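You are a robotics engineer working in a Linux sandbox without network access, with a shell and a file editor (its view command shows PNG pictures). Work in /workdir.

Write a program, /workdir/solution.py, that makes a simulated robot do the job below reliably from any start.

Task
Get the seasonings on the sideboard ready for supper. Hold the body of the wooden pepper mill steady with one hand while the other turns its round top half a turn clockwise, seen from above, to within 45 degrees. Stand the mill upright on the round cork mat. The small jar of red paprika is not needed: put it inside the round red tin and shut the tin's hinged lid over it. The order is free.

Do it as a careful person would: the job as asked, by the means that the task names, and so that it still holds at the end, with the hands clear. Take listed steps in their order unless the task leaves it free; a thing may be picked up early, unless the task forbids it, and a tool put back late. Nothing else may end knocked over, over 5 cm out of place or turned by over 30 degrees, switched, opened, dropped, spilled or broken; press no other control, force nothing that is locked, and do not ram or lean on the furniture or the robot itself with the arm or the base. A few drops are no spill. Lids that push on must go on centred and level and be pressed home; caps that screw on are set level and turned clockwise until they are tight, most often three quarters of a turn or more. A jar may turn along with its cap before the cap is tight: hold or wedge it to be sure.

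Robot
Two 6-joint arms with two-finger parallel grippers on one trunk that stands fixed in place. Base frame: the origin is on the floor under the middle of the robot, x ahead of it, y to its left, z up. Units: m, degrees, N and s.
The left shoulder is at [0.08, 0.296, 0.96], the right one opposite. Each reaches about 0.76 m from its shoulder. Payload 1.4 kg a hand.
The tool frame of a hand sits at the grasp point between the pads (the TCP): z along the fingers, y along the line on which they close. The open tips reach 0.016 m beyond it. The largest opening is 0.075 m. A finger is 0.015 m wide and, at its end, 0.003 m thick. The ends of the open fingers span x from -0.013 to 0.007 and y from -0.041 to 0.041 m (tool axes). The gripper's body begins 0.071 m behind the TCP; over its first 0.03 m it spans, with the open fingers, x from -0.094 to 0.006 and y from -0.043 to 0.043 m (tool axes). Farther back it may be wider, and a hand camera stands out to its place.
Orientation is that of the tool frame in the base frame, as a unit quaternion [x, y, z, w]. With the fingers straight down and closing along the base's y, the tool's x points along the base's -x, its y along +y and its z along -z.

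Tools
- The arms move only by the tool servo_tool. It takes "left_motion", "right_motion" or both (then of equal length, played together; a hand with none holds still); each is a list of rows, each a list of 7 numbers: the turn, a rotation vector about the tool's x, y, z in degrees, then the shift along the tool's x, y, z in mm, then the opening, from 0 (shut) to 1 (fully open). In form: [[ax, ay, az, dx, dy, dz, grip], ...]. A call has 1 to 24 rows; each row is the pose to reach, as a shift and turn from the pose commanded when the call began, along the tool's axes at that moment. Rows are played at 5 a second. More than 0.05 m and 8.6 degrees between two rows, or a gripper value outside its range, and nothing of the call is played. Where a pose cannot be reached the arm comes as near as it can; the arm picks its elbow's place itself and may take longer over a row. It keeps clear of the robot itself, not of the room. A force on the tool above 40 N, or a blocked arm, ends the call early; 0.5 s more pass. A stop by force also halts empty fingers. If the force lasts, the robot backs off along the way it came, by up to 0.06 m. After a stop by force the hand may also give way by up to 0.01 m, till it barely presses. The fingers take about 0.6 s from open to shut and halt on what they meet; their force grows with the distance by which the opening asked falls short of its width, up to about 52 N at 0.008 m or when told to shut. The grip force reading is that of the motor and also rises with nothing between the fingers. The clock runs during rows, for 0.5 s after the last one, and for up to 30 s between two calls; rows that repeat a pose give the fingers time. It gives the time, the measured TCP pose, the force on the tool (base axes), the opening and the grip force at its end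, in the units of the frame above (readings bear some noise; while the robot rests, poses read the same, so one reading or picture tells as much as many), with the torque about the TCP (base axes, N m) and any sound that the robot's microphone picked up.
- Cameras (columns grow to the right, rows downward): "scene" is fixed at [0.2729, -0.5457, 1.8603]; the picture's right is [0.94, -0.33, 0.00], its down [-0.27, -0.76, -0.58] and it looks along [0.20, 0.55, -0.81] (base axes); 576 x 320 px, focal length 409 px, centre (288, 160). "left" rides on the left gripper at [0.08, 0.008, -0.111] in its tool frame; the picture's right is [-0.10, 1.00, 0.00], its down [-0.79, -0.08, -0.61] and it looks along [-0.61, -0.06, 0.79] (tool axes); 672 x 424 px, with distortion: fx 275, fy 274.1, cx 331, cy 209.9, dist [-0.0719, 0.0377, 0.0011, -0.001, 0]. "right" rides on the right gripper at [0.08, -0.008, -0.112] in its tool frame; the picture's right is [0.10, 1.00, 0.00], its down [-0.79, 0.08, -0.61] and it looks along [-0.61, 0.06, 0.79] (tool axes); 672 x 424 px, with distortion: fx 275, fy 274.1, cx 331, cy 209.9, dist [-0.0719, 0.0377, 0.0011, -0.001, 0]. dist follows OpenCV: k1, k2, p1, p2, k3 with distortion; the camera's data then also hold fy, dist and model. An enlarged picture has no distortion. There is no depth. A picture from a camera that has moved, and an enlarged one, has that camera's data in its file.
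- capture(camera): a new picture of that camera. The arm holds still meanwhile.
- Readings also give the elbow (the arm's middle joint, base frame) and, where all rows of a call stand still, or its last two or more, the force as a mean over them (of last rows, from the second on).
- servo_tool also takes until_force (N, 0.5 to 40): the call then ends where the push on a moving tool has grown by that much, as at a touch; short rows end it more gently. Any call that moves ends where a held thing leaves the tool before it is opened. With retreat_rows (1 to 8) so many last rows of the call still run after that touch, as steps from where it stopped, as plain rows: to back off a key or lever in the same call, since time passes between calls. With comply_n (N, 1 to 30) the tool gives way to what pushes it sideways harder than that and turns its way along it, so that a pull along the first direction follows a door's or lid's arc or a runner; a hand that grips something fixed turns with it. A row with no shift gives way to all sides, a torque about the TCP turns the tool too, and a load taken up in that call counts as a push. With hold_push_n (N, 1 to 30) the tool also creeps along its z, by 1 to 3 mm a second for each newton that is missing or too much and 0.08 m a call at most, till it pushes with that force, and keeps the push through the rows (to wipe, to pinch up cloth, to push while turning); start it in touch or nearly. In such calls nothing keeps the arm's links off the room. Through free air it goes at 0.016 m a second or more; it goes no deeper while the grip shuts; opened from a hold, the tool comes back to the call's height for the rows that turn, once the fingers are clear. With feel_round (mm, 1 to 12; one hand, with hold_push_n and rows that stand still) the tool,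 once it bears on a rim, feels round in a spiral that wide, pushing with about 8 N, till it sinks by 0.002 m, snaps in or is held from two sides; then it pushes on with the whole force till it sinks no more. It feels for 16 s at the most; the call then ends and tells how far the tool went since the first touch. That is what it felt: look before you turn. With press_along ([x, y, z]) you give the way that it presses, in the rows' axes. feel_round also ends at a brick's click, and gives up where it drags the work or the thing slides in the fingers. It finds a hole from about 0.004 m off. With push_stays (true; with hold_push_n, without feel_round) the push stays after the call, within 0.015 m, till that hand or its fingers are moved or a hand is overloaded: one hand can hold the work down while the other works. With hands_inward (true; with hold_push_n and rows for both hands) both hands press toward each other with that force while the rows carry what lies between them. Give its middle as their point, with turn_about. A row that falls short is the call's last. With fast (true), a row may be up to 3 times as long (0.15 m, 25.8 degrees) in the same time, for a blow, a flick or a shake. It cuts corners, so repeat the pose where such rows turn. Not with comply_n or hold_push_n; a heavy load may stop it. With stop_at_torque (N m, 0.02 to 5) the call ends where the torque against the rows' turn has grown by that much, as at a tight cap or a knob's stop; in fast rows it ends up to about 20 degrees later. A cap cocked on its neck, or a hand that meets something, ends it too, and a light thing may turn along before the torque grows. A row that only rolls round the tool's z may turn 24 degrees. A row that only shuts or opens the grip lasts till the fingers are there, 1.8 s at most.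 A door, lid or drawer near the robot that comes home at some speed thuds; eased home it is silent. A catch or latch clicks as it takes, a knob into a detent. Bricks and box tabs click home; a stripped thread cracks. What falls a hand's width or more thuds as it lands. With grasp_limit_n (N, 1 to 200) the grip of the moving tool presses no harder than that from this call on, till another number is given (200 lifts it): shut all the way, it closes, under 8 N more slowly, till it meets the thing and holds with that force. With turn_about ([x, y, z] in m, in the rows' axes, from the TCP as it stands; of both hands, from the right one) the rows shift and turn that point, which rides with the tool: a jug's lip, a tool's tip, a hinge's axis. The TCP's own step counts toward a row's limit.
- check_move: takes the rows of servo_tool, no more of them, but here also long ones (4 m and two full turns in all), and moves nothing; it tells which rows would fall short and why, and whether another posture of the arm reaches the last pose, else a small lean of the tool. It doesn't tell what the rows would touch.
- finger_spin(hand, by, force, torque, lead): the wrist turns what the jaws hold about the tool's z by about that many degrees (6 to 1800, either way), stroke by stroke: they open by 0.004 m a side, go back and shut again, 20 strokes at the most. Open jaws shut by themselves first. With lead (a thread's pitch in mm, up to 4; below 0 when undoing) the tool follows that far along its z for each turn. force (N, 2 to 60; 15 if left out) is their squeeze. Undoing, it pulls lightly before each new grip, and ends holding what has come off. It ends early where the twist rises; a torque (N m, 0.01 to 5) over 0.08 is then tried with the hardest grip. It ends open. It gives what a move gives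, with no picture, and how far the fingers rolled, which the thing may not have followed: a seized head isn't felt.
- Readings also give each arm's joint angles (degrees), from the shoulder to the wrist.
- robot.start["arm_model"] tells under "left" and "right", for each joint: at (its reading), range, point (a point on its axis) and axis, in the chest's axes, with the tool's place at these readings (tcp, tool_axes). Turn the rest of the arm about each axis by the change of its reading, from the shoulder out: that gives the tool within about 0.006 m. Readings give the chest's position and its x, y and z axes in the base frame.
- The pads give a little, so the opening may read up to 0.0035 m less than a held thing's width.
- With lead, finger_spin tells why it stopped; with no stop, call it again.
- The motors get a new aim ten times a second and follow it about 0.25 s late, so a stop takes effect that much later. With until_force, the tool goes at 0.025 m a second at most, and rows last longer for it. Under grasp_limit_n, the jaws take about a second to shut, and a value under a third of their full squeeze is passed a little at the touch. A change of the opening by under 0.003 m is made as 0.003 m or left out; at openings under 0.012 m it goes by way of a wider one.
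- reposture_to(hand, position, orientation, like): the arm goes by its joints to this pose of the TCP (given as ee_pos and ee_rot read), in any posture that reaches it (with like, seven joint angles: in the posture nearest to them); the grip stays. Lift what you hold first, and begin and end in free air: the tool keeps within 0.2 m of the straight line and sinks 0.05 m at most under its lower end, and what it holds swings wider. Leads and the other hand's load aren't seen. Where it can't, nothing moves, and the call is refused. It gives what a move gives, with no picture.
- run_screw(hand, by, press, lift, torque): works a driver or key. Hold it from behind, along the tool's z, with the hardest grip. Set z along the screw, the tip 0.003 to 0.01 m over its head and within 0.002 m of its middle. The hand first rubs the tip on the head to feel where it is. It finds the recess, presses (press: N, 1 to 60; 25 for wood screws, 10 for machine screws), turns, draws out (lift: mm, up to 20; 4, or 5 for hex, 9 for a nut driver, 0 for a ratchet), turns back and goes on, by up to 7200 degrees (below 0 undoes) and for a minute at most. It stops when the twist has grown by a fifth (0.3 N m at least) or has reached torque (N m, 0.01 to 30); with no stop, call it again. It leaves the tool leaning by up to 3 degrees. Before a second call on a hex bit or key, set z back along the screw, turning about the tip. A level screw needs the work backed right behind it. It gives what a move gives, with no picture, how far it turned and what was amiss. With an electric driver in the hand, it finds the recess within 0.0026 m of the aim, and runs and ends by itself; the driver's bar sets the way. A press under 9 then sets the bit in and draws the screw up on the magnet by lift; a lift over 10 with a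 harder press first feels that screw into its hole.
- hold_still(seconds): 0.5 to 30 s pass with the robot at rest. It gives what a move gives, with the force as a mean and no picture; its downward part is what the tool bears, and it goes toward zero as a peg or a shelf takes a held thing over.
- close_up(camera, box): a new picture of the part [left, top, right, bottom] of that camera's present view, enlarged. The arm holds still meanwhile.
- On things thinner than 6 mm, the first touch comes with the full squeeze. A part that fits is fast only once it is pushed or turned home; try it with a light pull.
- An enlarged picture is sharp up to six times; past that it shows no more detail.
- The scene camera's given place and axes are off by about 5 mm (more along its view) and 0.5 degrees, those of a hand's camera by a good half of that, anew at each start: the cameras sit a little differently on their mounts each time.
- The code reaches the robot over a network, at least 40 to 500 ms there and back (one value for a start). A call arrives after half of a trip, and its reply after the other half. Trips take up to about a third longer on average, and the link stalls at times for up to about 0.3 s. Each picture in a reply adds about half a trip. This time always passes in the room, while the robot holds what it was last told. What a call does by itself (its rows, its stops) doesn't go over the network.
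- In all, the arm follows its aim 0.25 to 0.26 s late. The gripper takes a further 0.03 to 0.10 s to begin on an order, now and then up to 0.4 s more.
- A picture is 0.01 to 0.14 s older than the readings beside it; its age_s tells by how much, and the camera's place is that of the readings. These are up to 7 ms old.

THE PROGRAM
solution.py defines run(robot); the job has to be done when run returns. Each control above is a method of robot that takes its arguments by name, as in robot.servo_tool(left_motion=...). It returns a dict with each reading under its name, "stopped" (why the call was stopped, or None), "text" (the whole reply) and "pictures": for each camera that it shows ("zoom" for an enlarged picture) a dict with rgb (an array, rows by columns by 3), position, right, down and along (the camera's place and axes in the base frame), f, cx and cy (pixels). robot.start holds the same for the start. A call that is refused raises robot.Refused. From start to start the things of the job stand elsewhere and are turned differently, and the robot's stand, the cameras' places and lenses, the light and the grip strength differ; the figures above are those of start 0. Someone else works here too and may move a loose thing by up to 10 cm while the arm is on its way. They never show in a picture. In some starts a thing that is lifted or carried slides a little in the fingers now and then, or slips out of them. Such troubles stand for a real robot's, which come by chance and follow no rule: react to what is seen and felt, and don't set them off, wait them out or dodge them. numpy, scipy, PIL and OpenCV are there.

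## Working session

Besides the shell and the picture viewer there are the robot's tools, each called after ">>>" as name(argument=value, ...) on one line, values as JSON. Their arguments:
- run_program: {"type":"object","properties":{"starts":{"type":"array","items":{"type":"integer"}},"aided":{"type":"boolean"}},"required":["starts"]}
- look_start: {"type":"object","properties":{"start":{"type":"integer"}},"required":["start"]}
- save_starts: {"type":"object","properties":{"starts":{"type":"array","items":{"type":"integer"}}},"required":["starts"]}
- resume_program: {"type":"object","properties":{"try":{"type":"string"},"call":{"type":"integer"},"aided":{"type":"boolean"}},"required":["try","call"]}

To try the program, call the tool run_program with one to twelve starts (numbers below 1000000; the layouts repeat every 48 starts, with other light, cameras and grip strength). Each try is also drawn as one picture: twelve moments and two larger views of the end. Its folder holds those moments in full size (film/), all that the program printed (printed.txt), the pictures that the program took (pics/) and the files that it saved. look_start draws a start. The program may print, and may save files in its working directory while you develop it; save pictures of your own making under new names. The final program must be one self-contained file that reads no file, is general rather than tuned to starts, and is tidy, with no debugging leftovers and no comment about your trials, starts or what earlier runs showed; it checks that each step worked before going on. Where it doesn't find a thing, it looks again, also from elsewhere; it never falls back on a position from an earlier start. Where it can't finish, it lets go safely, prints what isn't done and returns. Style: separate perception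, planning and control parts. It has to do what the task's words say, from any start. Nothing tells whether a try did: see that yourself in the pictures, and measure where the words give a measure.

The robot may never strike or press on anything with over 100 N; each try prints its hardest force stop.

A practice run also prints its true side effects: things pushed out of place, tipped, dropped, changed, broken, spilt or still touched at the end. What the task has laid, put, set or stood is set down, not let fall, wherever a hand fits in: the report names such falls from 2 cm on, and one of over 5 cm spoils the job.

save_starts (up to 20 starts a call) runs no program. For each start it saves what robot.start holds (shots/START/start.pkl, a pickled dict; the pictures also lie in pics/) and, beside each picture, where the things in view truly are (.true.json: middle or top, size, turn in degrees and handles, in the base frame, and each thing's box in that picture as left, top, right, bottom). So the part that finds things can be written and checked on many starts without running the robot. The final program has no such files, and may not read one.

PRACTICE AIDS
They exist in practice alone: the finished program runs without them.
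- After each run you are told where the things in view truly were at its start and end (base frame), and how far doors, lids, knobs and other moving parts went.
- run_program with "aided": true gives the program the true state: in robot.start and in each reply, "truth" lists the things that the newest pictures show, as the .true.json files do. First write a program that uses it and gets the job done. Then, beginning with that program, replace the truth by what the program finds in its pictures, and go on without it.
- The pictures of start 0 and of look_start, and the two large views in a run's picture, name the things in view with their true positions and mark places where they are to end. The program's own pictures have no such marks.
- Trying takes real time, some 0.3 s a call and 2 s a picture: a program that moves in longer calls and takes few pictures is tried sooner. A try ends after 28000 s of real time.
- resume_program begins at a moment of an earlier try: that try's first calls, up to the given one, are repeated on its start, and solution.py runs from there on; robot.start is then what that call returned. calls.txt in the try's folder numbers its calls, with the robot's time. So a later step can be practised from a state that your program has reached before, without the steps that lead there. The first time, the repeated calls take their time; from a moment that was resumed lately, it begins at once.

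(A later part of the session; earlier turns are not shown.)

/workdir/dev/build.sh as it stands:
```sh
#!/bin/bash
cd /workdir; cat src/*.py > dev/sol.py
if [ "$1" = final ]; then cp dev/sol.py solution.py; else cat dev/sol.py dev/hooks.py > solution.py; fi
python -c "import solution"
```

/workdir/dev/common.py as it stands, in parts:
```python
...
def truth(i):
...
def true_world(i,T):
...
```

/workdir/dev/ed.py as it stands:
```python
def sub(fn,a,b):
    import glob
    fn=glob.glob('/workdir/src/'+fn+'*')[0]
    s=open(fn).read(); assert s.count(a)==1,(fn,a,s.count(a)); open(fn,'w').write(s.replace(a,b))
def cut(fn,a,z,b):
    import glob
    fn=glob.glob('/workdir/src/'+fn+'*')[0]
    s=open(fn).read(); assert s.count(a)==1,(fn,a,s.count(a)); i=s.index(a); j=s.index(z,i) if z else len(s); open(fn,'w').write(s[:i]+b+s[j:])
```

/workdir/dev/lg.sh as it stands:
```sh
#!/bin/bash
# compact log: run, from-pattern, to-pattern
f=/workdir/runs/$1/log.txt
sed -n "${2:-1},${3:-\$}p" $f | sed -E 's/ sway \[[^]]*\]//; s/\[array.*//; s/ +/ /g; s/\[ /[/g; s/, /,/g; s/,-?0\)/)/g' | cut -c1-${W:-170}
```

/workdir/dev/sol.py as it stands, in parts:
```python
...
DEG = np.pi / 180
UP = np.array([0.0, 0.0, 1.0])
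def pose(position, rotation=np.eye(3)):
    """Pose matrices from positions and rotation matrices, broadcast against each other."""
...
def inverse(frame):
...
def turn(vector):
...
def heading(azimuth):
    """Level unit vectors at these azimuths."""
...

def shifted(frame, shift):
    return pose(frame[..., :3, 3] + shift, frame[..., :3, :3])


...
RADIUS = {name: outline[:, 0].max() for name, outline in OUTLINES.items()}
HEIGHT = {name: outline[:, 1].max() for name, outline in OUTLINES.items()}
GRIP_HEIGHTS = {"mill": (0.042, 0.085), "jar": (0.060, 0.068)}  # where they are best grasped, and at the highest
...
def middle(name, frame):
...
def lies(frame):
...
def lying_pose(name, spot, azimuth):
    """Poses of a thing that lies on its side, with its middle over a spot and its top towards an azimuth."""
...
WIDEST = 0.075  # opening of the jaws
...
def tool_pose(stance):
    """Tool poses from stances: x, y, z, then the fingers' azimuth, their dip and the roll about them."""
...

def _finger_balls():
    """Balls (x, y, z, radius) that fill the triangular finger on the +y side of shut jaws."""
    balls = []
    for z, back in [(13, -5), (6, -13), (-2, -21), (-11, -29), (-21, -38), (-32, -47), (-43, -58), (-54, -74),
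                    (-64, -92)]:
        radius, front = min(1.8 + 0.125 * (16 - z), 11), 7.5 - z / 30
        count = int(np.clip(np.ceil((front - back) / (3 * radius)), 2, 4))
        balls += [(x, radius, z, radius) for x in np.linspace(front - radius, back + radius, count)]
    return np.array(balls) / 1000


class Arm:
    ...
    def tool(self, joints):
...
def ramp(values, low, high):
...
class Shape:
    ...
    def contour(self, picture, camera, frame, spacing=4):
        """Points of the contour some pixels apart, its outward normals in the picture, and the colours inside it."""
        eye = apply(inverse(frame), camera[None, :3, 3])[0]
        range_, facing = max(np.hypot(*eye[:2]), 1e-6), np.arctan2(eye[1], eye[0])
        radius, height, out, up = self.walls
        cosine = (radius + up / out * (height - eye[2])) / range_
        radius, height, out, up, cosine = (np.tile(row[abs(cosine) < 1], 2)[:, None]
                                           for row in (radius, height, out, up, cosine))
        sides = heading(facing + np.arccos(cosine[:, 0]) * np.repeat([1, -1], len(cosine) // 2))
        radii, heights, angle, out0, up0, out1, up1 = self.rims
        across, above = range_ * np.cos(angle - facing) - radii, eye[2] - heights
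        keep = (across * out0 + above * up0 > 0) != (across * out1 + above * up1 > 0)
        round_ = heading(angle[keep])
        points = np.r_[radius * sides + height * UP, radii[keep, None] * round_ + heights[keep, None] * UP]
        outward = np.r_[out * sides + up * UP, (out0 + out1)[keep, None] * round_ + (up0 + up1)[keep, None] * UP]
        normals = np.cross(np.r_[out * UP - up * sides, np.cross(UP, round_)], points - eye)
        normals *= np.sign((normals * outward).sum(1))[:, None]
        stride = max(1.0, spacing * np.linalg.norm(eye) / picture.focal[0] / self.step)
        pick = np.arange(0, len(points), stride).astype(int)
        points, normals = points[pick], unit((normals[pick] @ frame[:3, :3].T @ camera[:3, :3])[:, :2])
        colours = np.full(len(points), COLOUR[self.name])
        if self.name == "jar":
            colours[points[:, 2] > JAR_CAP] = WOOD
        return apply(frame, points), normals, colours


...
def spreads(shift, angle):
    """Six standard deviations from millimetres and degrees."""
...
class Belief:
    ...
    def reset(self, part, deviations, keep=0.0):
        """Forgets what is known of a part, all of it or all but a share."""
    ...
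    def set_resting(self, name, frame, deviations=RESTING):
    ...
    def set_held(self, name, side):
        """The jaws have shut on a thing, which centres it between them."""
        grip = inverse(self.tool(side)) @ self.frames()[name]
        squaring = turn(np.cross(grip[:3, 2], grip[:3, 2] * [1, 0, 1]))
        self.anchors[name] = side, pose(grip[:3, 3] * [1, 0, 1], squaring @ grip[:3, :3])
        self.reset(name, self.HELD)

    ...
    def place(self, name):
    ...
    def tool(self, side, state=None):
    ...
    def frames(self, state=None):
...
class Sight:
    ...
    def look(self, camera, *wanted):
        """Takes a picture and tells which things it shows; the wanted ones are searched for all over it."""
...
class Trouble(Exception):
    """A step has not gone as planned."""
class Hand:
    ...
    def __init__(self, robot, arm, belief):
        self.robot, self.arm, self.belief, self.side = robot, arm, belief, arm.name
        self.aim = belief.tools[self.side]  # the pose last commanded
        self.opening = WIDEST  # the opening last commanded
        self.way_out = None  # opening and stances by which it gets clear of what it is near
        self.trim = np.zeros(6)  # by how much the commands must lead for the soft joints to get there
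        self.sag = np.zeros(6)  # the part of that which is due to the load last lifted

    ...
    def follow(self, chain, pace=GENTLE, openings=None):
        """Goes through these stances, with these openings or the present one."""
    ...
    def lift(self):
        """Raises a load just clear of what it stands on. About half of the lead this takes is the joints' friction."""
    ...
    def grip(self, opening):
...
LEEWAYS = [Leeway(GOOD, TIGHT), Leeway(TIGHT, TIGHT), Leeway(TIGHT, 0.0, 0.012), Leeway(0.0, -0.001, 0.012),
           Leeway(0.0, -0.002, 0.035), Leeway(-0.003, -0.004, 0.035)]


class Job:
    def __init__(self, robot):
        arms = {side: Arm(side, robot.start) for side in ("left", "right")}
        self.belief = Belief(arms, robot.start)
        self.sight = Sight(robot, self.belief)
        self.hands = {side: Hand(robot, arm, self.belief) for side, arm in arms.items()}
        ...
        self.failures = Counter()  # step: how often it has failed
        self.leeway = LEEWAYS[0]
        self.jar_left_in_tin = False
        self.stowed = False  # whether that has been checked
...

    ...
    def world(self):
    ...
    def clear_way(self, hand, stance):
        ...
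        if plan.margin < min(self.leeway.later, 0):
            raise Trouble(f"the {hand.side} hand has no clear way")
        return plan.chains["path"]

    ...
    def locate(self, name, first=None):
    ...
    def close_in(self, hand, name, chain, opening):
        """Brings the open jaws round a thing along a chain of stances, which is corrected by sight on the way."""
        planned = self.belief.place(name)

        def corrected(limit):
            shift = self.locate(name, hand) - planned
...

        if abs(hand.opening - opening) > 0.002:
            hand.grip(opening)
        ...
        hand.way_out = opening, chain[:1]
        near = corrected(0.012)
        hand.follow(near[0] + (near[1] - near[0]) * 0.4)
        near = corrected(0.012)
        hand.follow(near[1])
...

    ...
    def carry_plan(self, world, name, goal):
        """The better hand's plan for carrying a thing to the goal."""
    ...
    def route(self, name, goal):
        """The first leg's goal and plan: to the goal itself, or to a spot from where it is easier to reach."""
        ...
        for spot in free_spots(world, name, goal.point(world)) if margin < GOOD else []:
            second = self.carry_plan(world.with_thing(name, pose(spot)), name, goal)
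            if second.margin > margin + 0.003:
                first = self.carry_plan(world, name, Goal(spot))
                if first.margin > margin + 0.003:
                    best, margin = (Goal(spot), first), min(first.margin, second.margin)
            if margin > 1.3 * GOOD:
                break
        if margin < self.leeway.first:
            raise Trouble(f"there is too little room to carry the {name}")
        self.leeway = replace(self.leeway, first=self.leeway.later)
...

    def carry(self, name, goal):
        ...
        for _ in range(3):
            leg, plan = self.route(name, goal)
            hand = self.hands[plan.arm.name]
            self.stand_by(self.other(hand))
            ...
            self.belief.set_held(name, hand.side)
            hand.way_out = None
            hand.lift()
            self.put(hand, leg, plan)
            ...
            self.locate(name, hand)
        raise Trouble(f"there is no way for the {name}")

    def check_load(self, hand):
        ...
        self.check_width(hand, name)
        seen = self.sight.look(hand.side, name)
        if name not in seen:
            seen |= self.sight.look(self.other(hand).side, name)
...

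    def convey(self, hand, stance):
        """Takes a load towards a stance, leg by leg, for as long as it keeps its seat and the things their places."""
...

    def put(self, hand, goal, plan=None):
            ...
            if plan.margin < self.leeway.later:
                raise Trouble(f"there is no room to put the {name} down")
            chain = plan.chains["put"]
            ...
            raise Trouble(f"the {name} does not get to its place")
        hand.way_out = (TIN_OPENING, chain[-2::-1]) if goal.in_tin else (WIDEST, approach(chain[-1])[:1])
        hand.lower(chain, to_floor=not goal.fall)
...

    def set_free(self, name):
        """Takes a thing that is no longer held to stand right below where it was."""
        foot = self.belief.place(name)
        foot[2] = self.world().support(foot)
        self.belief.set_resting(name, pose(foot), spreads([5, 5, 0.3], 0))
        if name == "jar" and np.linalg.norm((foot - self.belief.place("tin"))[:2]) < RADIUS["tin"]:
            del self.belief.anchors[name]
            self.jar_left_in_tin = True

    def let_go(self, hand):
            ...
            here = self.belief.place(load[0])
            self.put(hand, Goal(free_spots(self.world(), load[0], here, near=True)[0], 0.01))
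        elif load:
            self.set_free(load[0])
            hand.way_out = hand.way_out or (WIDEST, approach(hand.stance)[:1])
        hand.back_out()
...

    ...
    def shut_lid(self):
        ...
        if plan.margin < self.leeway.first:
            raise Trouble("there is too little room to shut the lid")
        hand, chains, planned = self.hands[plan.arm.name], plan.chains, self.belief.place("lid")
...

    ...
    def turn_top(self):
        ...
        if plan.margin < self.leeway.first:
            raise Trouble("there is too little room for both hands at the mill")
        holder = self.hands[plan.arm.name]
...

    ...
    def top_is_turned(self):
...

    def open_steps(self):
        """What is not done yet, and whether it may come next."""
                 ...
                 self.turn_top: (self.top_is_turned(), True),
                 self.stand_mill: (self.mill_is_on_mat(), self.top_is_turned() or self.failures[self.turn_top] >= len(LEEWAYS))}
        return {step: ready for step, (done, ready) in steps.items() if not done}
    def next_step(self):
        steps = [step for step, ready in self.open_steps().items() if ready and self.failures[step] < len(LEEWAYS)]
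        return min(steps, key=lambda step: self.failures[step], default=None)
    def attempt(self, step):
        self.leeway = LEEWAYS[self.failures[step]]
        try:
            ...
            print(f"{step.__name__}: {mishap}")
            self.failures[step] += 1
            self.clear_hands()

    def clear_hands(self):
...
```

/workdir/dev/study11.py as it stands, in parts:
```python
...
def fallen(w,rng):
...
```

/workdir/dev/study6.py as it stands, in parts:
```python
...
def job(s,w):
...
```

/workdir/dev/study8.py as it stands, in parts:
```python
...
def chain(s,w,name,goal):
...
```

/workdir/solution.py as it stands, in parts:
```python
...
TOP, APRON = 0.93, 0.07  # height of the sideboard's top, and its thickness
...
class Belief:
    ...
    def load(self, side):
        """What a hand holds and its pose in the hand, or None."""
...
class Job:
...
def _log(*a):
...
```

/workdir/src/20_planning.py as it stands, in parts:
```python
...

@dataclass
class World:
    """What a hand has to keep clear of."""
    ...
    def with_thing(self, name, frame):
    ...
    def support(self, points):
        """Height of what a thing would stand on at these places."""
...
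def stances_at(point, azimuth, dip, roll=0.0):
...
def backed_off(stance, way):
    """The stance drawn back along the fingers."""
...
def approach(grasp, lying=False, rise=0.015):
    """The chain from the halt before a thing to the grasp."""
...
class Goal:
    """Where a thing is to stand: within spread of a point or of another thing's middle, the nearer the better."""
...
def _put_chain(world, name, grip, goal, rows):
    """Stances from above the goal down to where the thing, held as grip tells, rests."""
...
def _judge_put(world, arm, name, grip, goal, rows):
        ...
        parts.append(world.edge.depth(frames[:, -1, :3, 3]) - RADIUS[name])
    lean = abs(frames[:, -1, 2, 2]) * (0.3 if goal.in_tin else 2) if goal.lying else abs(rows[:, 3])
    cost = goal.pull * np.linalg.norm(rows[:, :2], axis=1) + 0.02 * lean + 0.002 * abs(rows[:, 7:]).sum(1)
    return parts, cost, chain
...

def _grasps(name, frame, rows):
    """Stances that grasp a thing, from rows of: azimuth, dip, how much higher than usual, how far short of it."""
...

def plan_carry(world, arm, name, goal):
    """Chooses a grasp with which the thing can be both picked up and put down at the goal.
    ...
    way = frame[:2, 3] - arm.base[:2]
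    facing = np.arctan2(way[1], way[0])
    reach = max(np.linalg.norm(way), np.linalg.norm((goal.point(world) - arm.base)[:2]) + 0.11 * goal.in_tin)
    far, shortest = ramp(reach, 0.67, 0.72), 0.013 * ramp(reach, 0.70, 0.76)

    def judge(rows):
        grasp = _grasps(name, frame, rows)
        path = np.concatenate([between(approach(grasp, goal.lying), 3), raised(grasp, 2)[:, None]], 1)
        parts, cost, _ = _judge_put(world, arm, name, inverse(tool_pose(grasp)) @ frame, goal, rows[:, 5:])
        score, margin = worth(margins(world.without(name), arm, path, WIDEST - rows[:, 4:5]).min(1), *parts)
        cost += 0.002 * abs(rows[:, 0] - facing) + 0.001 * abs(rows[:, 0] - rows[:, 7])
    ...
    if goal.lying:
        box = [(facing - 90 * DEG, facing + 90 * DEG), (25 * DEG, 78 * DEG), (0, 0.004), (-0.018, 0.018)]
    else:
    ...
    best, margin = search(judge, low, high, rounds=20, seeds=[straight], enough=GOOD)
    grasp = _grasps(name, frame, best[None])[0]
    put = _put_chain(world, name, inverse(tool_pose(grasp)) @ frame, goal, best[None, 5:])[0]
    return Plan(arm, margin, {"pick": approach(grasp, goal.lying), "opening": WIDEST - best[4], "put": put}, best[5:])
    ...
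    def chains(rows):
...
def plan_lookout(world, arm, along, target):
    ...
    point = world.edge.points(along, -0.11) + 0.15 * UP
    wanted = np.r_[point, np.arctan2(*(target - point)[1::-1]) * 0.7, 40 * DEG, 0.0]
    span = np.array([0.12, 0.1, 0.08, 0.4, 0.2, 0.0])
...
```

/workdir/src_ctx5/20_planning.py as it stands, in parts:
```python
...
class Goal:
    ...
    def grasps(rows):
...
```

```bash
cd /workdir/dev; export OMP_NUM_THREADS=1 OPENBLAS_NUM_THREADS=1; cat > e6.py <<'E'
from ed import *
cut('20','def _grasps(','def plan_carry(','''def _standing_grasps(name, frame, rows):
    azimuth, dip, higher, short = rows[:, :4].T
    points = frame[:3, 3] + (GRIP_HEIGHTS[name][0] + higher[:, None]) * UP - short[:, None] * heading(azimuth)
    return stances_at(points, azimuth, dip)


def _lying_grasps(name, frame, rows):
    """The jaws shut across the thing's axis; its ends may lie a little aside of their middle, until they do."""
    azimuth, dip, aside, along = rows[:, :4].T
    lengthwise = np.arctan2(frame[1, 2], frame[0, 2]) + np.arctan(2 * aside / HEIGHT[name])
    roll = np.arctan(np.tan(azimuth - lengthwise) / np.sin(dip))
    return backed_off(stances_at(middle(name, frame) + 0.003 * UP + along[:, None] * frame[:3, 2], azimuth, dip, roll), 0.004)


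''')
sub('20','''    def judge(rows):
        grasp = _grasps(name, frame, rows)
''','''    grasps = _lying_grasps if goal.lying else _standing_grasps

    def judge(rows):
        grasp = grasps(name, frame, rows)
''')
sub('20','''ramp(reach, 0.70, 0.76)

    grasps''','''ramp(reach, 0.70, 0.76)
    grasps''')
sub('20','grasp = _grasps(name, frame, best[None])[0]','grasp = grasps(name, frame, best[None])[0]')
sub('20','(25 * DEG, 78 * DEG), (0, 0.004), (-0.018, 0.018)]','(25 * DEG, 78 * DEG), (-0.012, 0.012), (-0.018, 0.018)]')
sub('20','''    lean = abs(frames[:, -1, 2, 2]) * (0.3 if goal.in_tin else 2) if goal.lying else abs(rows[:, 3])
''','''    lean = abs(frames[:, -1, :3, 2]) @ ([0, 0, 0.3] if goal.in_tin else [0, 0.5, 2]) if goal.lying else abs(rows[:, 3])
''')
sub('20','''        parts, cost, _ = _judge_put(world, arm, name, inverse(tool_pose(grasp)) @ frame, goal, rows[:, 5:])
''','''        parts, cost, _ = _judge_put(world, arm, name, seat(inverse(tool_pose(grasp)) @ frame), goal, rows[:, 5:])
''')
sub('20','put = _put_chain(world, name, inverse(tool_pose(grasp)) @ frame, goal','put = _put_chain(world, name, seat(inverse(tool_pose(grasp)) @ frame), goal')
sub('05','''def _finger_balls():''','''def seat(grip):
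    """A round thing's pose in the hand once the jaws have shut, which centres it and squares it to them."""
    axis = grip[..., :3, 2]
    return pose(grip[..., :3, 3] * [1, 0, 1], turn(np.cross(axis, axis * [1, 0, 1])) @ grip[..., :3, :3])


def _finger_balls():''')
cut('10','''        """The jaws have shut on a thing, which centres it between them."""''','        self.reset(name, self.HELD)','''        self.anchors[name] = side, seat(inverse(self.tool(side)) @ self.frames()[name])
''')
# ---- task
cut('40','        planned = self.belief.place(name)\n\n        def corrected','        if abs(hand.opening - opening)','''        planned = self.belief.frames()[name]

        def corrected():
            self.locate(name, hand)
            frame = self.belief.frames()[name]
            shift = middle(name, frame) - middle(name, planned)
            if np.linalg.norm(shift) > 0.012 or abs(frame[:3, 2] @ planned[:3, 2]) < np.cos(8 * DEG):
                raise Trouble(f"the {name} is not where it was")
            return chain + np.r_[shift, 0, 0, 0]

''')
sub('40','''        near = corrected(0.012)
        hand.follow(near[0]''','''        near = corrected()
        hand.follow(near[0]''')
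sub('40','near = corrected(0.012)','near = corrected()')
sub('40','''            second = self.carry_plan(world.with_thing(name, pose(spot)), name, goal)
            if second.margin > margin + 0.003:
                first = self.carry_plan(world, name, Goal(spot))
                if first.margin > margin + 0.003:
                    best, margin = (Goal(spot), first), min(first.margin, second.margin)
''','''            halt, there = Goal(spot, lying=goal.lying), lying_pose(name, spot, 0.0) if goal.lying else pose(spot)
            second = self.carry_plan(world.with_thing(name, there), name, goal)
            if second.margin > margin + 0.003:
                first = self.carry_plan(world, name, halt)
                if first.margin > margin + 0.003:
                    best, margin = (halt, first), min(first.margin, second.margin)
''')
E
python e6.py; ./build.sh; cat > study12.py <<'E'
from study11 import *
for i in map(int,sys.argv[2:]):
    s,T=truth(i); rng=np.random.default_rng(i+100*int(sys.argv[1])); w=fallen(true_world(i,T),rng)
    if w is None: continue
    j=job(s,w); t=time.time(); f=w.things['jar']; goal=Goal("tin",.03,.05,.012,True)
    leg,p=j.route('jar',goal); o=' %s %5.1f'%(p.arm.name[0],p.margin*1e3)
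    if leg is not goal:
        e=tool_pose(p.chains['put'][-1])@seat(inverse(tool_pose(p.chains['pick'][1]))@f); az=np.arctan2(e[1,2],e[0,2])
        o+=' relay az %.0f lean %.0f %.1f'%(az/DEG,np.arcsin(e[2,2])/DEG,j.carry_plan(w.with_thing('jar',lying_pose('jar',leg.target,az)),'jar',goal).margin*1e3)
    g=inverse(tool_pose(p.chains['pick'][1]))@f
    print('%2d jar(%.0f,%.0f) az %4.0f |'%(i,*middle('jar',f)[:2]*1e3,np.arctan2(f[1,2],f[0,2])/DEG),o,'pick',(p.chains['pick'][1,3:]/DEG).round(),'skew %.0f open %.0f'%(np.arcsin(g[1,2])/DEG,p.chains['opening']*1e3),'%.0fs'%(time.time()-t),flush=True)
E
(python study12.py 0 2 6 7 9 12 14 15 16 27 > a.txt 2>&1 &  python study12.py 0 24 25 26 30 32 33 39 40 41 > b.txt 2>&1; wait); cat a.txt b.txt
```

```text
Still running in the background as job /tmp/bash_jobs.1000/3117370c4824 (pid 6763).
```

```bash
cd /workdir/dev; cat a.txt b.txt
```

```text
 2 jar(590,-52) az   20 |  r   0.6 relay az 0 lean 0 12.7 pick [-10.  26. -26.] skew 16 open 61 91s
 6 jar(536,-44) az  119 |  l  12.7 relay az -180 lean 0 11.2 pick [-44.  29.   0.] skew 17 open 74 39s
 7 jar(676,-106) az   81 |  r  -1.4 relay az 0 lean -0 11.7 pick [ 41.  44. -31.] skew 16 open 69 99s
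 9 jar(597,-72) az  -80 |  l  10.2 relay az 0 lean -0 11.3 pick [-61.  35.   4.] skew -17 open 74 80s
12 jar(624,-15) az   65 |  l  -3.0 relay az 180 lean -0 11.5 pick [-83.  27.  30.] skew 16 open 71 111s
14 jar(625,-40) az -102 |  r  -5.9 pick [ 33.  43. -42.] skew -12 open 71 77s
15 jar(608,-125) az   16 |  r   5.3 pick [-13.  50. -15.] skew 17 open 69 91s
16 jar(552,24) az  125 |  l  11.9 relay az -180 lean 0 11.2 pick [-53.  40.  -0.] skew 2 open 75 38s
27 jar(610,-50) az   72 |  r   9.9 pick [57. 43. -4.] skew 12 open 71 8s
24 jar(647,-248) az -178 |  r  -4.7 pick [-10.  55. -34.] skew 15 open 75 41s
25 jar(564,-111) az  -77 |  l  12.1 relay az -44 lean -0 11.6 pick [-60.  36.  -0.] skew -17 open 75 50s
26 jar(560,-126) az   61 |  r  -5.2 pick [ 38.  44. -27.] skew 4 open 75 44s
30 jar(606,-88) az -128 |  r  -1.4 pick [  1.  54. -39.] skew -16 open 67 95s
32 jar(603,-81) az  116 |  l   3.9 relay az 180 lean -0 12.9 pick [-63.  32. -15.] skew 9 open 73 68s
33 jar(605,3) az   92 |  l  10.1 relay az -180 lean -0 9.5 pick [-70.  35.   4.] skew 16 open 74 86s
39 jar(620,-185) az  110 |  r   7.3 relay az -180 lean -0 10.7 pick [-47.  37.   9.] skew 18 open 75 49s
40 jar(560,-68) az   76 |  r  -5.0 pick [ 26.  54. -71.] skew -15 open 75 73s
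41 jar(542,-77) az  -62 |  l  12.7 relay az -45 lean -0 11.0 pick [-50.  29.   0.] skew -13 open 75 58s
```

```bash
cd /workdir/dev; export OMP_NUM_THREADS=1 OPENBLAS_NUM_THREADS=1; cat > e7.py <<'E'
from ed import *
sub('30','''        self.way_out = None  # opening''','''        self.lying = False  # whether what it has last picked up lay on its side
        self.way_out = None  # opening''')
sub('40','''@dataclass
class Leeway:''','''class NoRoom(Trouble):
    """No plan for a step has the margin that is asked."""


@dataclass
class Leeway:''')
sub('40','''Leeway(0.0, -0.002, 0.035), Leeway(-0.003, -0.004, 0.035)]
''','''Leeway(0.0, -0.002, 0.035), Leeway(-0.003, -0.004, 0.035), Leeway(-0.007, -0.008, 0.035)]
ATTEMPTS = 14  # at one step
''')
sub('40','''        self.leeway = LEEWAYS[0]
''','''        self.cramped = Counter()  # step: how often that was for lack of room
        self.leeway = LEEWAYS[0]
''')
sub('40','raise Trouble(f"the {hand.side} hand has no clear way")','raise NoRoom(f"the {hand.side} hand has no clear way")')
sub('40','raise Trouble(f"there is too little room to carry the {name}")','raise NoRoom(f"there is too little room to carry the {name}")')
sub('40','raise Trouble(f"there is no way for the {name}")','raise NoRoom(f"there is no way for the {name}")')
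sub('40','raise Trouble(f"there is no room to put the {name} down")','raise NoRoom(f"there is no room to put the {name} down")')
sub('40','raise Trouble("there is too little room to shut the lid")','raise NoRoom("there is too little room to shut the lid")')
sub('40','raise Trouble("there is too little room for both hands at the mill")','raise NoRoom("there is too little room for both hands at the mill")')
sub('40','''            leg, plan = self.route(name, goal)
''','''            goal = replace(goal, lying=lies(self.belief.frames()[name]))
            leg, plan = self.route(name, goal)
''')
sub('40','''            hand.way_out = None
            hand.lift()''','''            hand.lying, hand.way_out = goal.lying, None
            hand.lift()''')
cut('40','''        seen = self.sight.look(hand.side, name)
        if name not in seen:''','    def convey','''        return self.sight.look(hand.side, name)

''')
sub('40','(WIDEST, approach(chain[-1])[:1])','(WIDEST, approach(chain[-1], goal.lying)[:1])')
cut('40','    def set_free(','            del self.belief.anchors[name]','''    def set_free(self, name):
        """Takes a thing that is no longer held to rest right below where it was."""
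        frame = self.belief.frames()[name]
        spot = middle(name, frame)
        spot[2] = self.world().support(spot)
        frame = lying_pose(name, spot, bearing(frame[:3, 2])) if lies(frame) else pose(spot)
        self.belief.set_resting(name, frame, spreads([5, 5, 0.3], [0, 0, 5]))
        if name == "jar" and np.linalg.norm((spot - self.belief.place("tin"))[:2]) < RADIUS["tin"]:
''')
sub('40','near=True)[0], 0.01))','near=True)[0], 0.01, lying=hand.lying))')
sub('40','(WIDEST, approach(hand.stance)[:1])','(WIDEST, approach(hand.stance, hand.lying)[:1])')
sub('40','self.top_is_turned() or self.failures[self.turn_top] >= len(LEEWAYS))}','self.top_is_turned() or self.given_up(self.turn_top))}')
sub('40','if ready and self.failures[step] < len(LEEWAYS)]','if ready and not self.given_up(step)]')
sub('40','''    def open_steps(self):''','''    def given_up(self, step):
        return self.failures[step] >= ATTEMPTS or self.cramped[step] >= len(LEEWAYS)

    def open_steps(self):''')
sub('40','LEEWAYS[self.failures[step]]','LEEWAYS[self.cramped[step]]')
sub('40','''            self.failures[step] += 1
''','''            self.failures[step] += 1
            self.cramped[step] += isinstance(mishap, NoRoom)
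''')
sub('00','''def shifted(frame, shift):''','''def bearing(vector):
    return np.arctan2(vector[1], vector[0])


def shifted(frame, shift):''')
sub('20','np.arctan2(frame[1, 2], frame[0, 2]) +','bearing(frame[:3, 2]) +')
sub('20','facing = np.arctan2(way[1], way[0])','facing = bearing(way)')
sub('20','np.arctan2(*(target - point)[1::-1]) * 0.7','0.7 * bearing(target - point)')
sub('10','np.arctan2(eye[1], eye[0])','bearing(eye)')
E
python e7.py; ./build.sh; cat ../runs/022_start218/calls.txt | sed -n 1,140p | cut -c1-120 | awk 'NR>60' | head -90; ./lg.sh 022_start218 | grep -n "left the tool" 
```

```text
61 138.6 s servo_tool
62 143.3 s servo_tool
63 144.6 s servo_tool
64 146.5 s servo_tool
65 147.6 s hold_still
66 147.8 s capture
67 156.0 s servo_tool
68 157.9 s servo_tool
69 159.0 s servo_tool
70 162.3 s servo_tool
71 163.4 s hold_still
72 163.6 s capture
73 166.2 s servo_tool
74 166.4 s capture
75 168.3 s servo_tool
76 169.2 s servo_tool
77 170.5 s servo_tool
78 171.6 s servo_tool
79 172.4 s servo_tool
80 173.3 s servo_tool
81 174.5 s hold_still
82 174.6 s capture
83 175.4 s capture
84 179.6 s servo_tool
85 179.8 s capture
86 181.3 s capture
87 184.9 s servo_tool
88 185.1 s capture
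89 186.7 s servo_tool
90 186.9 s capture
91 188.4 s servo_tool
92 188.6 s capture
93 190.2 s servo_tool
94 190.3 s capture
95 192.1 s servo_tool
96 192.3 s capture
97 194.6 s servo_tool
98 195.5 s servo_tool
99 197.1 s servo_tool
100 199.2 s servo_tool
101 200.4 s hold_still
102 200.5 s capture
103 201.4 s capture
104 234.3 s servo_tool
105 235.5 s hold_still
106 235.7 s capture
107 267.0 s servo_tool
108 270.7 s servo_tool
109 271.9 s hold_still
110 272.0 s capture
111 273.6 s servo_tool
112 273.8 s capture
113 275.7 s servo_tool
114 276.6 s servo_tool
115 278.4 s servo_tool
116 279.6 s servo_tool
117 280.5 s servo_tool
118 281.7 s hold_still
119 281.9 s capture
120 282.4 s capture
121 283.1 s capture
122 283.8 s close_up
123 315.6 s servo_tool
124 317.0 s servo_tool
125 319.1 s servo_tool
126 321.8 s servo_tool
127 323.0 s hold_still
128 323.2 s capture
129 324.5 s capture
130 326.5 s close_up
131 327.6 s capture
132 331.5 s servo_tool
133 332.6 s hold_still
134 332.8 s capture
135 337.0 s servo_tool
136 338.2 s hold_still
137 338.3 s capture
138 344.9 s servo_tool
139 346.6 s servo_tool
140 347.8 s hold_still
158: t316 r 8 [546,-48,1097,44,22,0] lag [0. 0. 0.] [0. 0. 0.] w0.0 F [0. 1.1 -0.2] stopped in row 8 (right hand): the held thing left the tool; the commanded pose is now the
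160:== stow_jar Trouble('the right hand was stopped: stopped in row 8 (right hand): the held thing left the tool; the commanded pose is now the measured one') turned 174 
```

```bash
cd /workdir/dev; cat > drop.py <<'E'

# ---- dev: one staged drop of the jar
_dropped = [False]; _cl = Job.check_load
def _check(self, hand):
    if not _dropped[0] and self.belief.load(hand.side)[0] == 'jar' and self.belief.place('jar')[2] > TOP + 0.06 \
            and np.linalg.norm((self.belief.place('jar') - self.belief.place('tin'))[:2]) > 0.085:
        _dropped[0] = True; _log('STAGED DROP'); hand.grip(0.07); hand.grip(0.0)
    return _cl(self, hand)
Job.check_load = _check
E
./build.sh; cat drop.py >> ../solution.py; cd ..; python -c "import solution"
```

```text
(no output)
```

>>> run_program(starts=[1,4,33,36,44,48], aided=true)

```text
start 1: the program ran to its end; ended at 468 s after 263 calls; force stops 0; side effects: none; picture: runs/023_start1/film.png
truly, at the start (base frame, m): pepper mill middle [0.675, 0.242, 0.963], turned -142.0 degrees; pepper mill top middle [0.675, 0.242, 1.013], turned to -0.0 degrees (shut 0.0, open 360.0); cork trivet middle [0.586, 0.51, 0.937], turned -95.0 degrees; paprika jar middle [0.556, 0.055, 0.967], turned -160.0 degrees; empty biscuits caddy middle [0.546, -0.222, 0.98], turned -88.0 degrees; empty biscuits caddy lid middle [0.643, -0.218, 1.101], turned to 105.0 degrees (shut 0.0, open 105.0); wine cooler dial middle [0.515, 0.507, 0.812], turned to 70.0 degrees (shut 0.0, open 140.0)
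truly, at the end (base frame, m): pepper mill middle [0.584, 0.506, 0.977], turned -141.0 degrees; pepper mill top middle [0.584, 0.506, 1.027], turned to 175.0 degrees (shut 0.0, open 360.0); cork trivet middle [0.586, 0.51, 0.937], turned -95.0 degrees; empty biscuits caddy middle [0.555, -0.217, 0.98], turned -78.0 degrees; empty biscuits caddy lid middle [0.555, -0.217, 1.036], turned to -0.0 degrees (shut 0.0, open 105.0); wine cooler dial middle [0.515, 0.507, 0.812], turned to 70.0 degrees (shut 0.0, open 140.0); bunch of twigs middle [0.768, 0.219, 1.172], turned -89.0 degrees
truly, parts that move: pepper mill top turns from 0 (shut) to 360 (open) degrees: -0 at the start, -0.2 to 175 on the way, 175 at the end; empty biscuits caddy lid turns from 0 (shut) to 105 (open) degrees: 105 at the start, -0 to 105 on the way, -0 at the end; wine cooler dial turns from 0 (shut) to 140 (open) degrees: 70 at the start, 70 to 70 on the way, 70 at the end; radio volume dial turns from 0 (shut) to 140 (open) degrees: 0 at the start, 0 to 0 on the way, 0 at the end
stow_jar: the right hand does not hold the jar
turn_top: the mill is not where it was
Done.

start 4: the program ran to its end; ended at 317 s after 174 calls; force stops 0; side effects: none; picture: runs/023_start4/film.png
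truly, at the start (base frame, m): pepper mill middle [0.539, 0.126, 0.963], turned -116.0 degrees; pepper mill top middle [0.539, 0.126, 1.013], turned to 0.0 degrees (shut 0.0, open 360.0); cork trivet middle [0.563, 0.41, 0.937], turned -106.0 degrees; paprika jar middle [0.629, -0.015, 0.967], turned -76.0 degrees; empty biscuits caddy middle [0.55, -0.183, 0.98], turned 133.0 degrees; empty biscuits caddy lid middle [0.479, -0.249, 1.101], turned to 105.0 degrees (shut 0.0, open 105.0); wine cooler dial middle [0.515, 0.557, 0.812], turned to 70.0 degrees (shut 0.0, open 140.0)
truly, at the end (base frame, m): pepper mill middle [0.559, 0.407, 0.977], turned -117.0 degrees; pepper mill top middle [0.559, 0.407, 1.027], turned to 175.1 degrees (shut 0.0, open 360.0); cork trivet middle [0.563, 0.41, 0.937], turned -106.0 degrees; empty biscuits caddy middle [0.55, -0.183, 0.98], turned 133.0 degrees; empty biscuits caddy lid middle [0.55, -0.183, 1.036], turned to -0.0 degrees (shut 0.0, open 105.0); bunch of twigs middle [0.768, 0.269, 1.172], turned -89.0 degrees
truly, parts that move: pepper mill top turns from 0 (shut) to 360 (open) degrees: 0 at the start, -0.1 to 175.1 on the way, 175.1 at the end; empty biscuits caddy lid turns from 0 (shut) to 105 (open) degrees: 105 at the start, -0 to 105 on the way, -0 at the end; wine cooler dial turns from 0 (shut) to 140 (open) degrees: 70 at the start, 70 to 70 on the way, 70 at the end; radio volume dial turns from 0 (shut) to 140 (open) degrees: 0 at the start, 0 to 0 on the way, 0 at the end
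stow_jar: the right hand does not hold the jar
Done.

start 33: the program ran to its end; ended at 937 s after 576 calls; force stops 0; side effects: spice paprika on the floor; picture: runs/023_start33/film.png
truly, at the start (base frame, m): pepper mill middle [0.709, 0.039, 0.963], turned -76.0 degrees; pepper mill top middle [0.709, 0.039, 1.013], turned to 0.0 degrees (shut 0.0, open 360.0); cork trivet middle [0.639, 0.285, 0.937], turned -157.0 degrees; paprika jar middle [0.629, 0.042, 0.967], turned 48.0 degrees; empty biscuits caddy middle [0.606, -0.15, 0.98], turned 166.0 degrees; empty biscuits caddy lid middle [0.583, -0.244, 1.101], turned to 105.0 degrees (shut 0.0, open 105.0); wine cooler dial middle [0.565, 0.507, 0.812], turned to 70.0 degrees (shut 0.0, open 140.0)
truly, at the end (base frame, m): pepper mill middle [0.636, 0.283, 0.977], turned -76.0 degrees; pepper mill top middle [0.636, 0.283, 1.027], turned to 171.0 degrees (shut 0.0, open 360.0); cork trivet middle [0.639, 0.285, 0.937], turned -157.0 degrees; empty biscuits caddy middle [0.606, -0.15, 0.98], turned 166.0 degrees; empty biscuits caddy lid middle [0.583, -0.244, 1.101], turned to 105.0 degrees (shut 0.0, open 105.0); wine cooler dial middle [0.565, 0.507, 0.812], turned to 70.0 degrees (shut 0.0, open 140.0); bunch of twigs middle [0.818, 0.219, 1.172], turned -89.0 degrees
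truly, parts that move: pepper mill top turns from 0 (shut) to 360 (open) degrees: 0 at the start, -0.2 to 171 on the way, 171 at the end; empty biscuits caddy lid turns from 0 (shut) to 105 (open) degrees: 105 at the start, 105 to 105 on the way, 105 at the end; wine cooler dial turns from 0 (shut) to 140 (open) degrees: 70 at the start, 70 to 70 on the way, 70 at the end; radio volume dial turns from 0 (shut) to 140 (open) degrees: 0 at the start, 0 to 0 on the way, 0 at the end
stow_jar: the right hand does not hold the jar
stow_jar: there is too little room to carry the jar
stow_jar: the jar is not to be seen
stow_jar: the jar is not to be seen
stow_jar: the jar is not to be seen
stow_jar: the jar is not to be seen
stow_jar: the jar is not to be seen
stow_jar: the jar is not to be seen
stow_jar: the jar is not to be seen
stow_jar: the jar is not to be seen
stow_jar: the jar is not to be seen
stow_jar: the jar is not to be seen
stow_jar: the jar is not to be seen
stow_jar: the jar is not to be seen
Not done: stow jar, shut lid

start 36: the program ran to its end; ended at 406 s after 192 calls; force stops 0; side effects: none; picture: runs/023_start36/film.png
truly, at the start (base frame, m): pepper mill middle [0.621, -0.025, 0.963], turned -52.0 degrees; pepper mill top middle [0.621, -0.025, 1.013], turned to -0.0 degrees (shut 0.0, open 360.0); cork trivet middle [0.576, 0.252, 0.937], turned 19.0 degrees; paprika jar middle [0.512, -0.041, 0.967], turned 134.0 degrees; empty biscuits caddy middle [0.578, -0.278, 0.98], turned 95.0 degrees; empty biscuits caddy lid middle [0.481, -0.286, 1.101], turned to 105.0 degrees (shut 0.0, open 105.0); wine cooler dial middle [0.515, 0.357, 0.812], turned to 70.0 degrees (shut 0.0, open 140.0)
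truly, at the end (base frame, m): pepper mill middle [0.574, 0.252, 0.977], turned -54.0 degrees; pepper mill top middle [0.574, 0.252, 1.027], turned to 173.2 degrees (shut 0.0, open 360.0); cork trivet middle [0.576, 0.252, 0.937], turned 19.0 degrees; paprika jar middle [0.589, -0.27, 0.957], turned 51.0 degrees; empty biscuits caddy middle [0.577, -0.279, 0.98], turned 97.0 degrees; empty biscuits caddy lid middle [0.578, -0.278, 1.036], turned to -0.0 degrees (shut 0.0, open 105.0); wine cooler dial middle [0.515, 0.357, 0.812], turned to 70.0 degrees (shut 0.0, open 140.0); flared glass vase middle [0.75, -0.24, 1.03], turned -90.0 degrees; radio volume dial middle [0.765, 0.402, 1.045], turned to 0.0 degrees (shut 0.0, open 140.0)
truly, parts that move: pepper mill top turns from 0 (shut) to 360 (open) degrees: -0 at the start, -0 to 173.2 on the way, 173.2 at the end; empty biscuits caddy lid turns from 0 (shut) to 105 (open) degrees: 105 at the start, -0 to 105 on the way, -0 at the end; wine cooler dial turns from 0 (shut) to 140 (open) degrees: 70 at the start, 70 to 70 on the way, 70 at the end; radio volume dial turns from 0 (shut) to 140 (open) degrees: 0 at the start, 0 to 0 on the way, 0 at the end
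stow_jar: the right hand does not hold the jar
Done.

start 44: the program ran to its end; ended at 414 s after 201 calls; force stops 0; side effects: none; picture: runs/023_start44/film.png
truly, at the start (base frame, m): pepper mill middle [0.559, 0.024, 0.963], turned -86.0 degrees; pepper mill top middle [0.559, 0.024, 1.013], turned to -0.0 degrees (shut 0.0, open 360.0); cork trivet middle [0.575, 0.274, 0.937], turned 15.0 degrees; paprika jar middle [0.622, -0.059, 0.967], turned -180.0 degrees; empty biscuits caddy middle [0.551, -0.229, 0.98], turned -143.0 degrees; empty biscuits caddy lid middle [0.61, -0.306, 1.101], turned to 105.0 degrees (shut 0.0, open 105.0)
truly, at the end (base frame, m): pepper mill middle [0.571, 0.274, 0.977], turned -85.0 degrees; pepper mill top middle [0.571, 0.274, 1.027], turned to 175.6 degrees (shut 0.0, open 360.0); cork trivet middle [0.575, 0.274, 0.937], turned 15.0 degrees; empty biscuits caddy middle [0.551, -0.229, 0.98], turned -143.0 degrees; empty biscuits caddy lid middle [0.551, -0.229, 1.036], turned to -0.0 degrees (shut 0.0, open 105.0); wine cooler dial middle [0.515, 0.457, 0.812], turned to 70.0 degrees (shut 0.0, open 140.0); flared glass vase middle [0.75, -0.14, 1.03], turned -90.0 degrees; radio volume dial middle [0.765, 0.502, 1.045], turned to 0.0 degrees (shut 0.0, open 140.0)
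truly, parts that move: pepper mill top turns from 0 (shut) to 360 (open) degrees: -0 at the start, -0.5 to 175.6 on the way, 175.6 at the end; empty biscuits caddy lid turns from 0 (shut) to 105 (open) degrees: 105 at the start, -0 to 105 on the way, -0 at the end; radio volume dial turns from 0 (shut) to 140 (open) degrees: 0 at the start, 0 to 0 on the way, 0 at the end; wine cooler dial turns from 0 (shut) to 140 (open) degrees: 70 at the start, 70 to 70 on the way, 70 at the end
stow_jar: the right hand does not hold the jar
stand_mill: the mill is not where it was
stow_jar: there is too little room to carry the jar
Done.

start 48: the program ran to its end; ended at 363 s after 206 calls; force stops 0; side effects: none; picture: runs/023_start48/film.png
truly, at the start (base frame, m): pepper mill middle [0.444, 0.166, 0.963], turned -25.0 degrees; pepper mill top middle [0.444, 0.166, 1.013], turned to 0.0 degrees (shut 0.0, open 360.0); cork trivet middle [0.483, 0.334, 0.937], turned 167.0 degrees; paprika jar middle [0.569, 0.001, 0.967], turned -93.0 degrees; empty biscuits caddy middle [0.468, -0.256, 0.98], turned -130.0 degrees; empty biscuits caddy lid middle [0.543, -0.318, 1.101], turned to 105.0 degrees (shut 0.0, open 105.0); wine cooler dial middle [0.415, 0.457, 0.812], turned to 70.0 degrees (shut 0.0, open 140.0); wire bottle carrier middle [0.72, 0.175, 1.104], turned -90.0 degrees; flared glass vase middle [0.65, -0.14, 1.03], turned -90.0 degrees
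truly, at the end (base frame, m): pepper mill middle [0.479, 0.334, 0.977], turned -23.0 degrees; pepper mill top middle [0.479, 0.334, 1.027], turned to 178.1 degrees (shut 0.0, open 360.0); cork trivet middle [0.483, 0.334, 0.937], turned 167.0 degrees; empty biscuits caddy middle [0.468, -0.256, 0.98], turned -129.0 degrees; empty biscuits caddy lid middle [0.467, -0.256, 1.036], turned to -0.0 degrees (shut 0.0, open 105.0); wine cooler dial middle [0.415, 0.457, 0.812], turned to 70.0 degrees (shut 0.0, open 140.0); flared glass vase middle [0.65, -0.14, 1.03], turned -90.0 degrees; radio volume dial middle [0.665, 0.502, 1.045], turned to 0.0 degrees (shut 0.0, open 140.0)
truly, parts that move: pepper mill top turns from 0 (shut) to 360 (open) degrees: 0 at the start, -0.2 to 178.1 on the way, 178.1 at the end; empty biscuits caddy lid turns from 0 (shut) to 105 (open) degrees: 105 at the start, -0 to 105 on the way, -0 at the end; wine cooler dial turns from 0 (shut) to 140 (open) degrees: 70 at the start, 70 to 70 on the way, 70 at the end; radio volume dial turns from 0 (shut) to 140 (open) degrees: 0 at the start, 0 to 0 on the way, 0 at the end
stow_jar: the right hand does not hold the jar
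Done.
```

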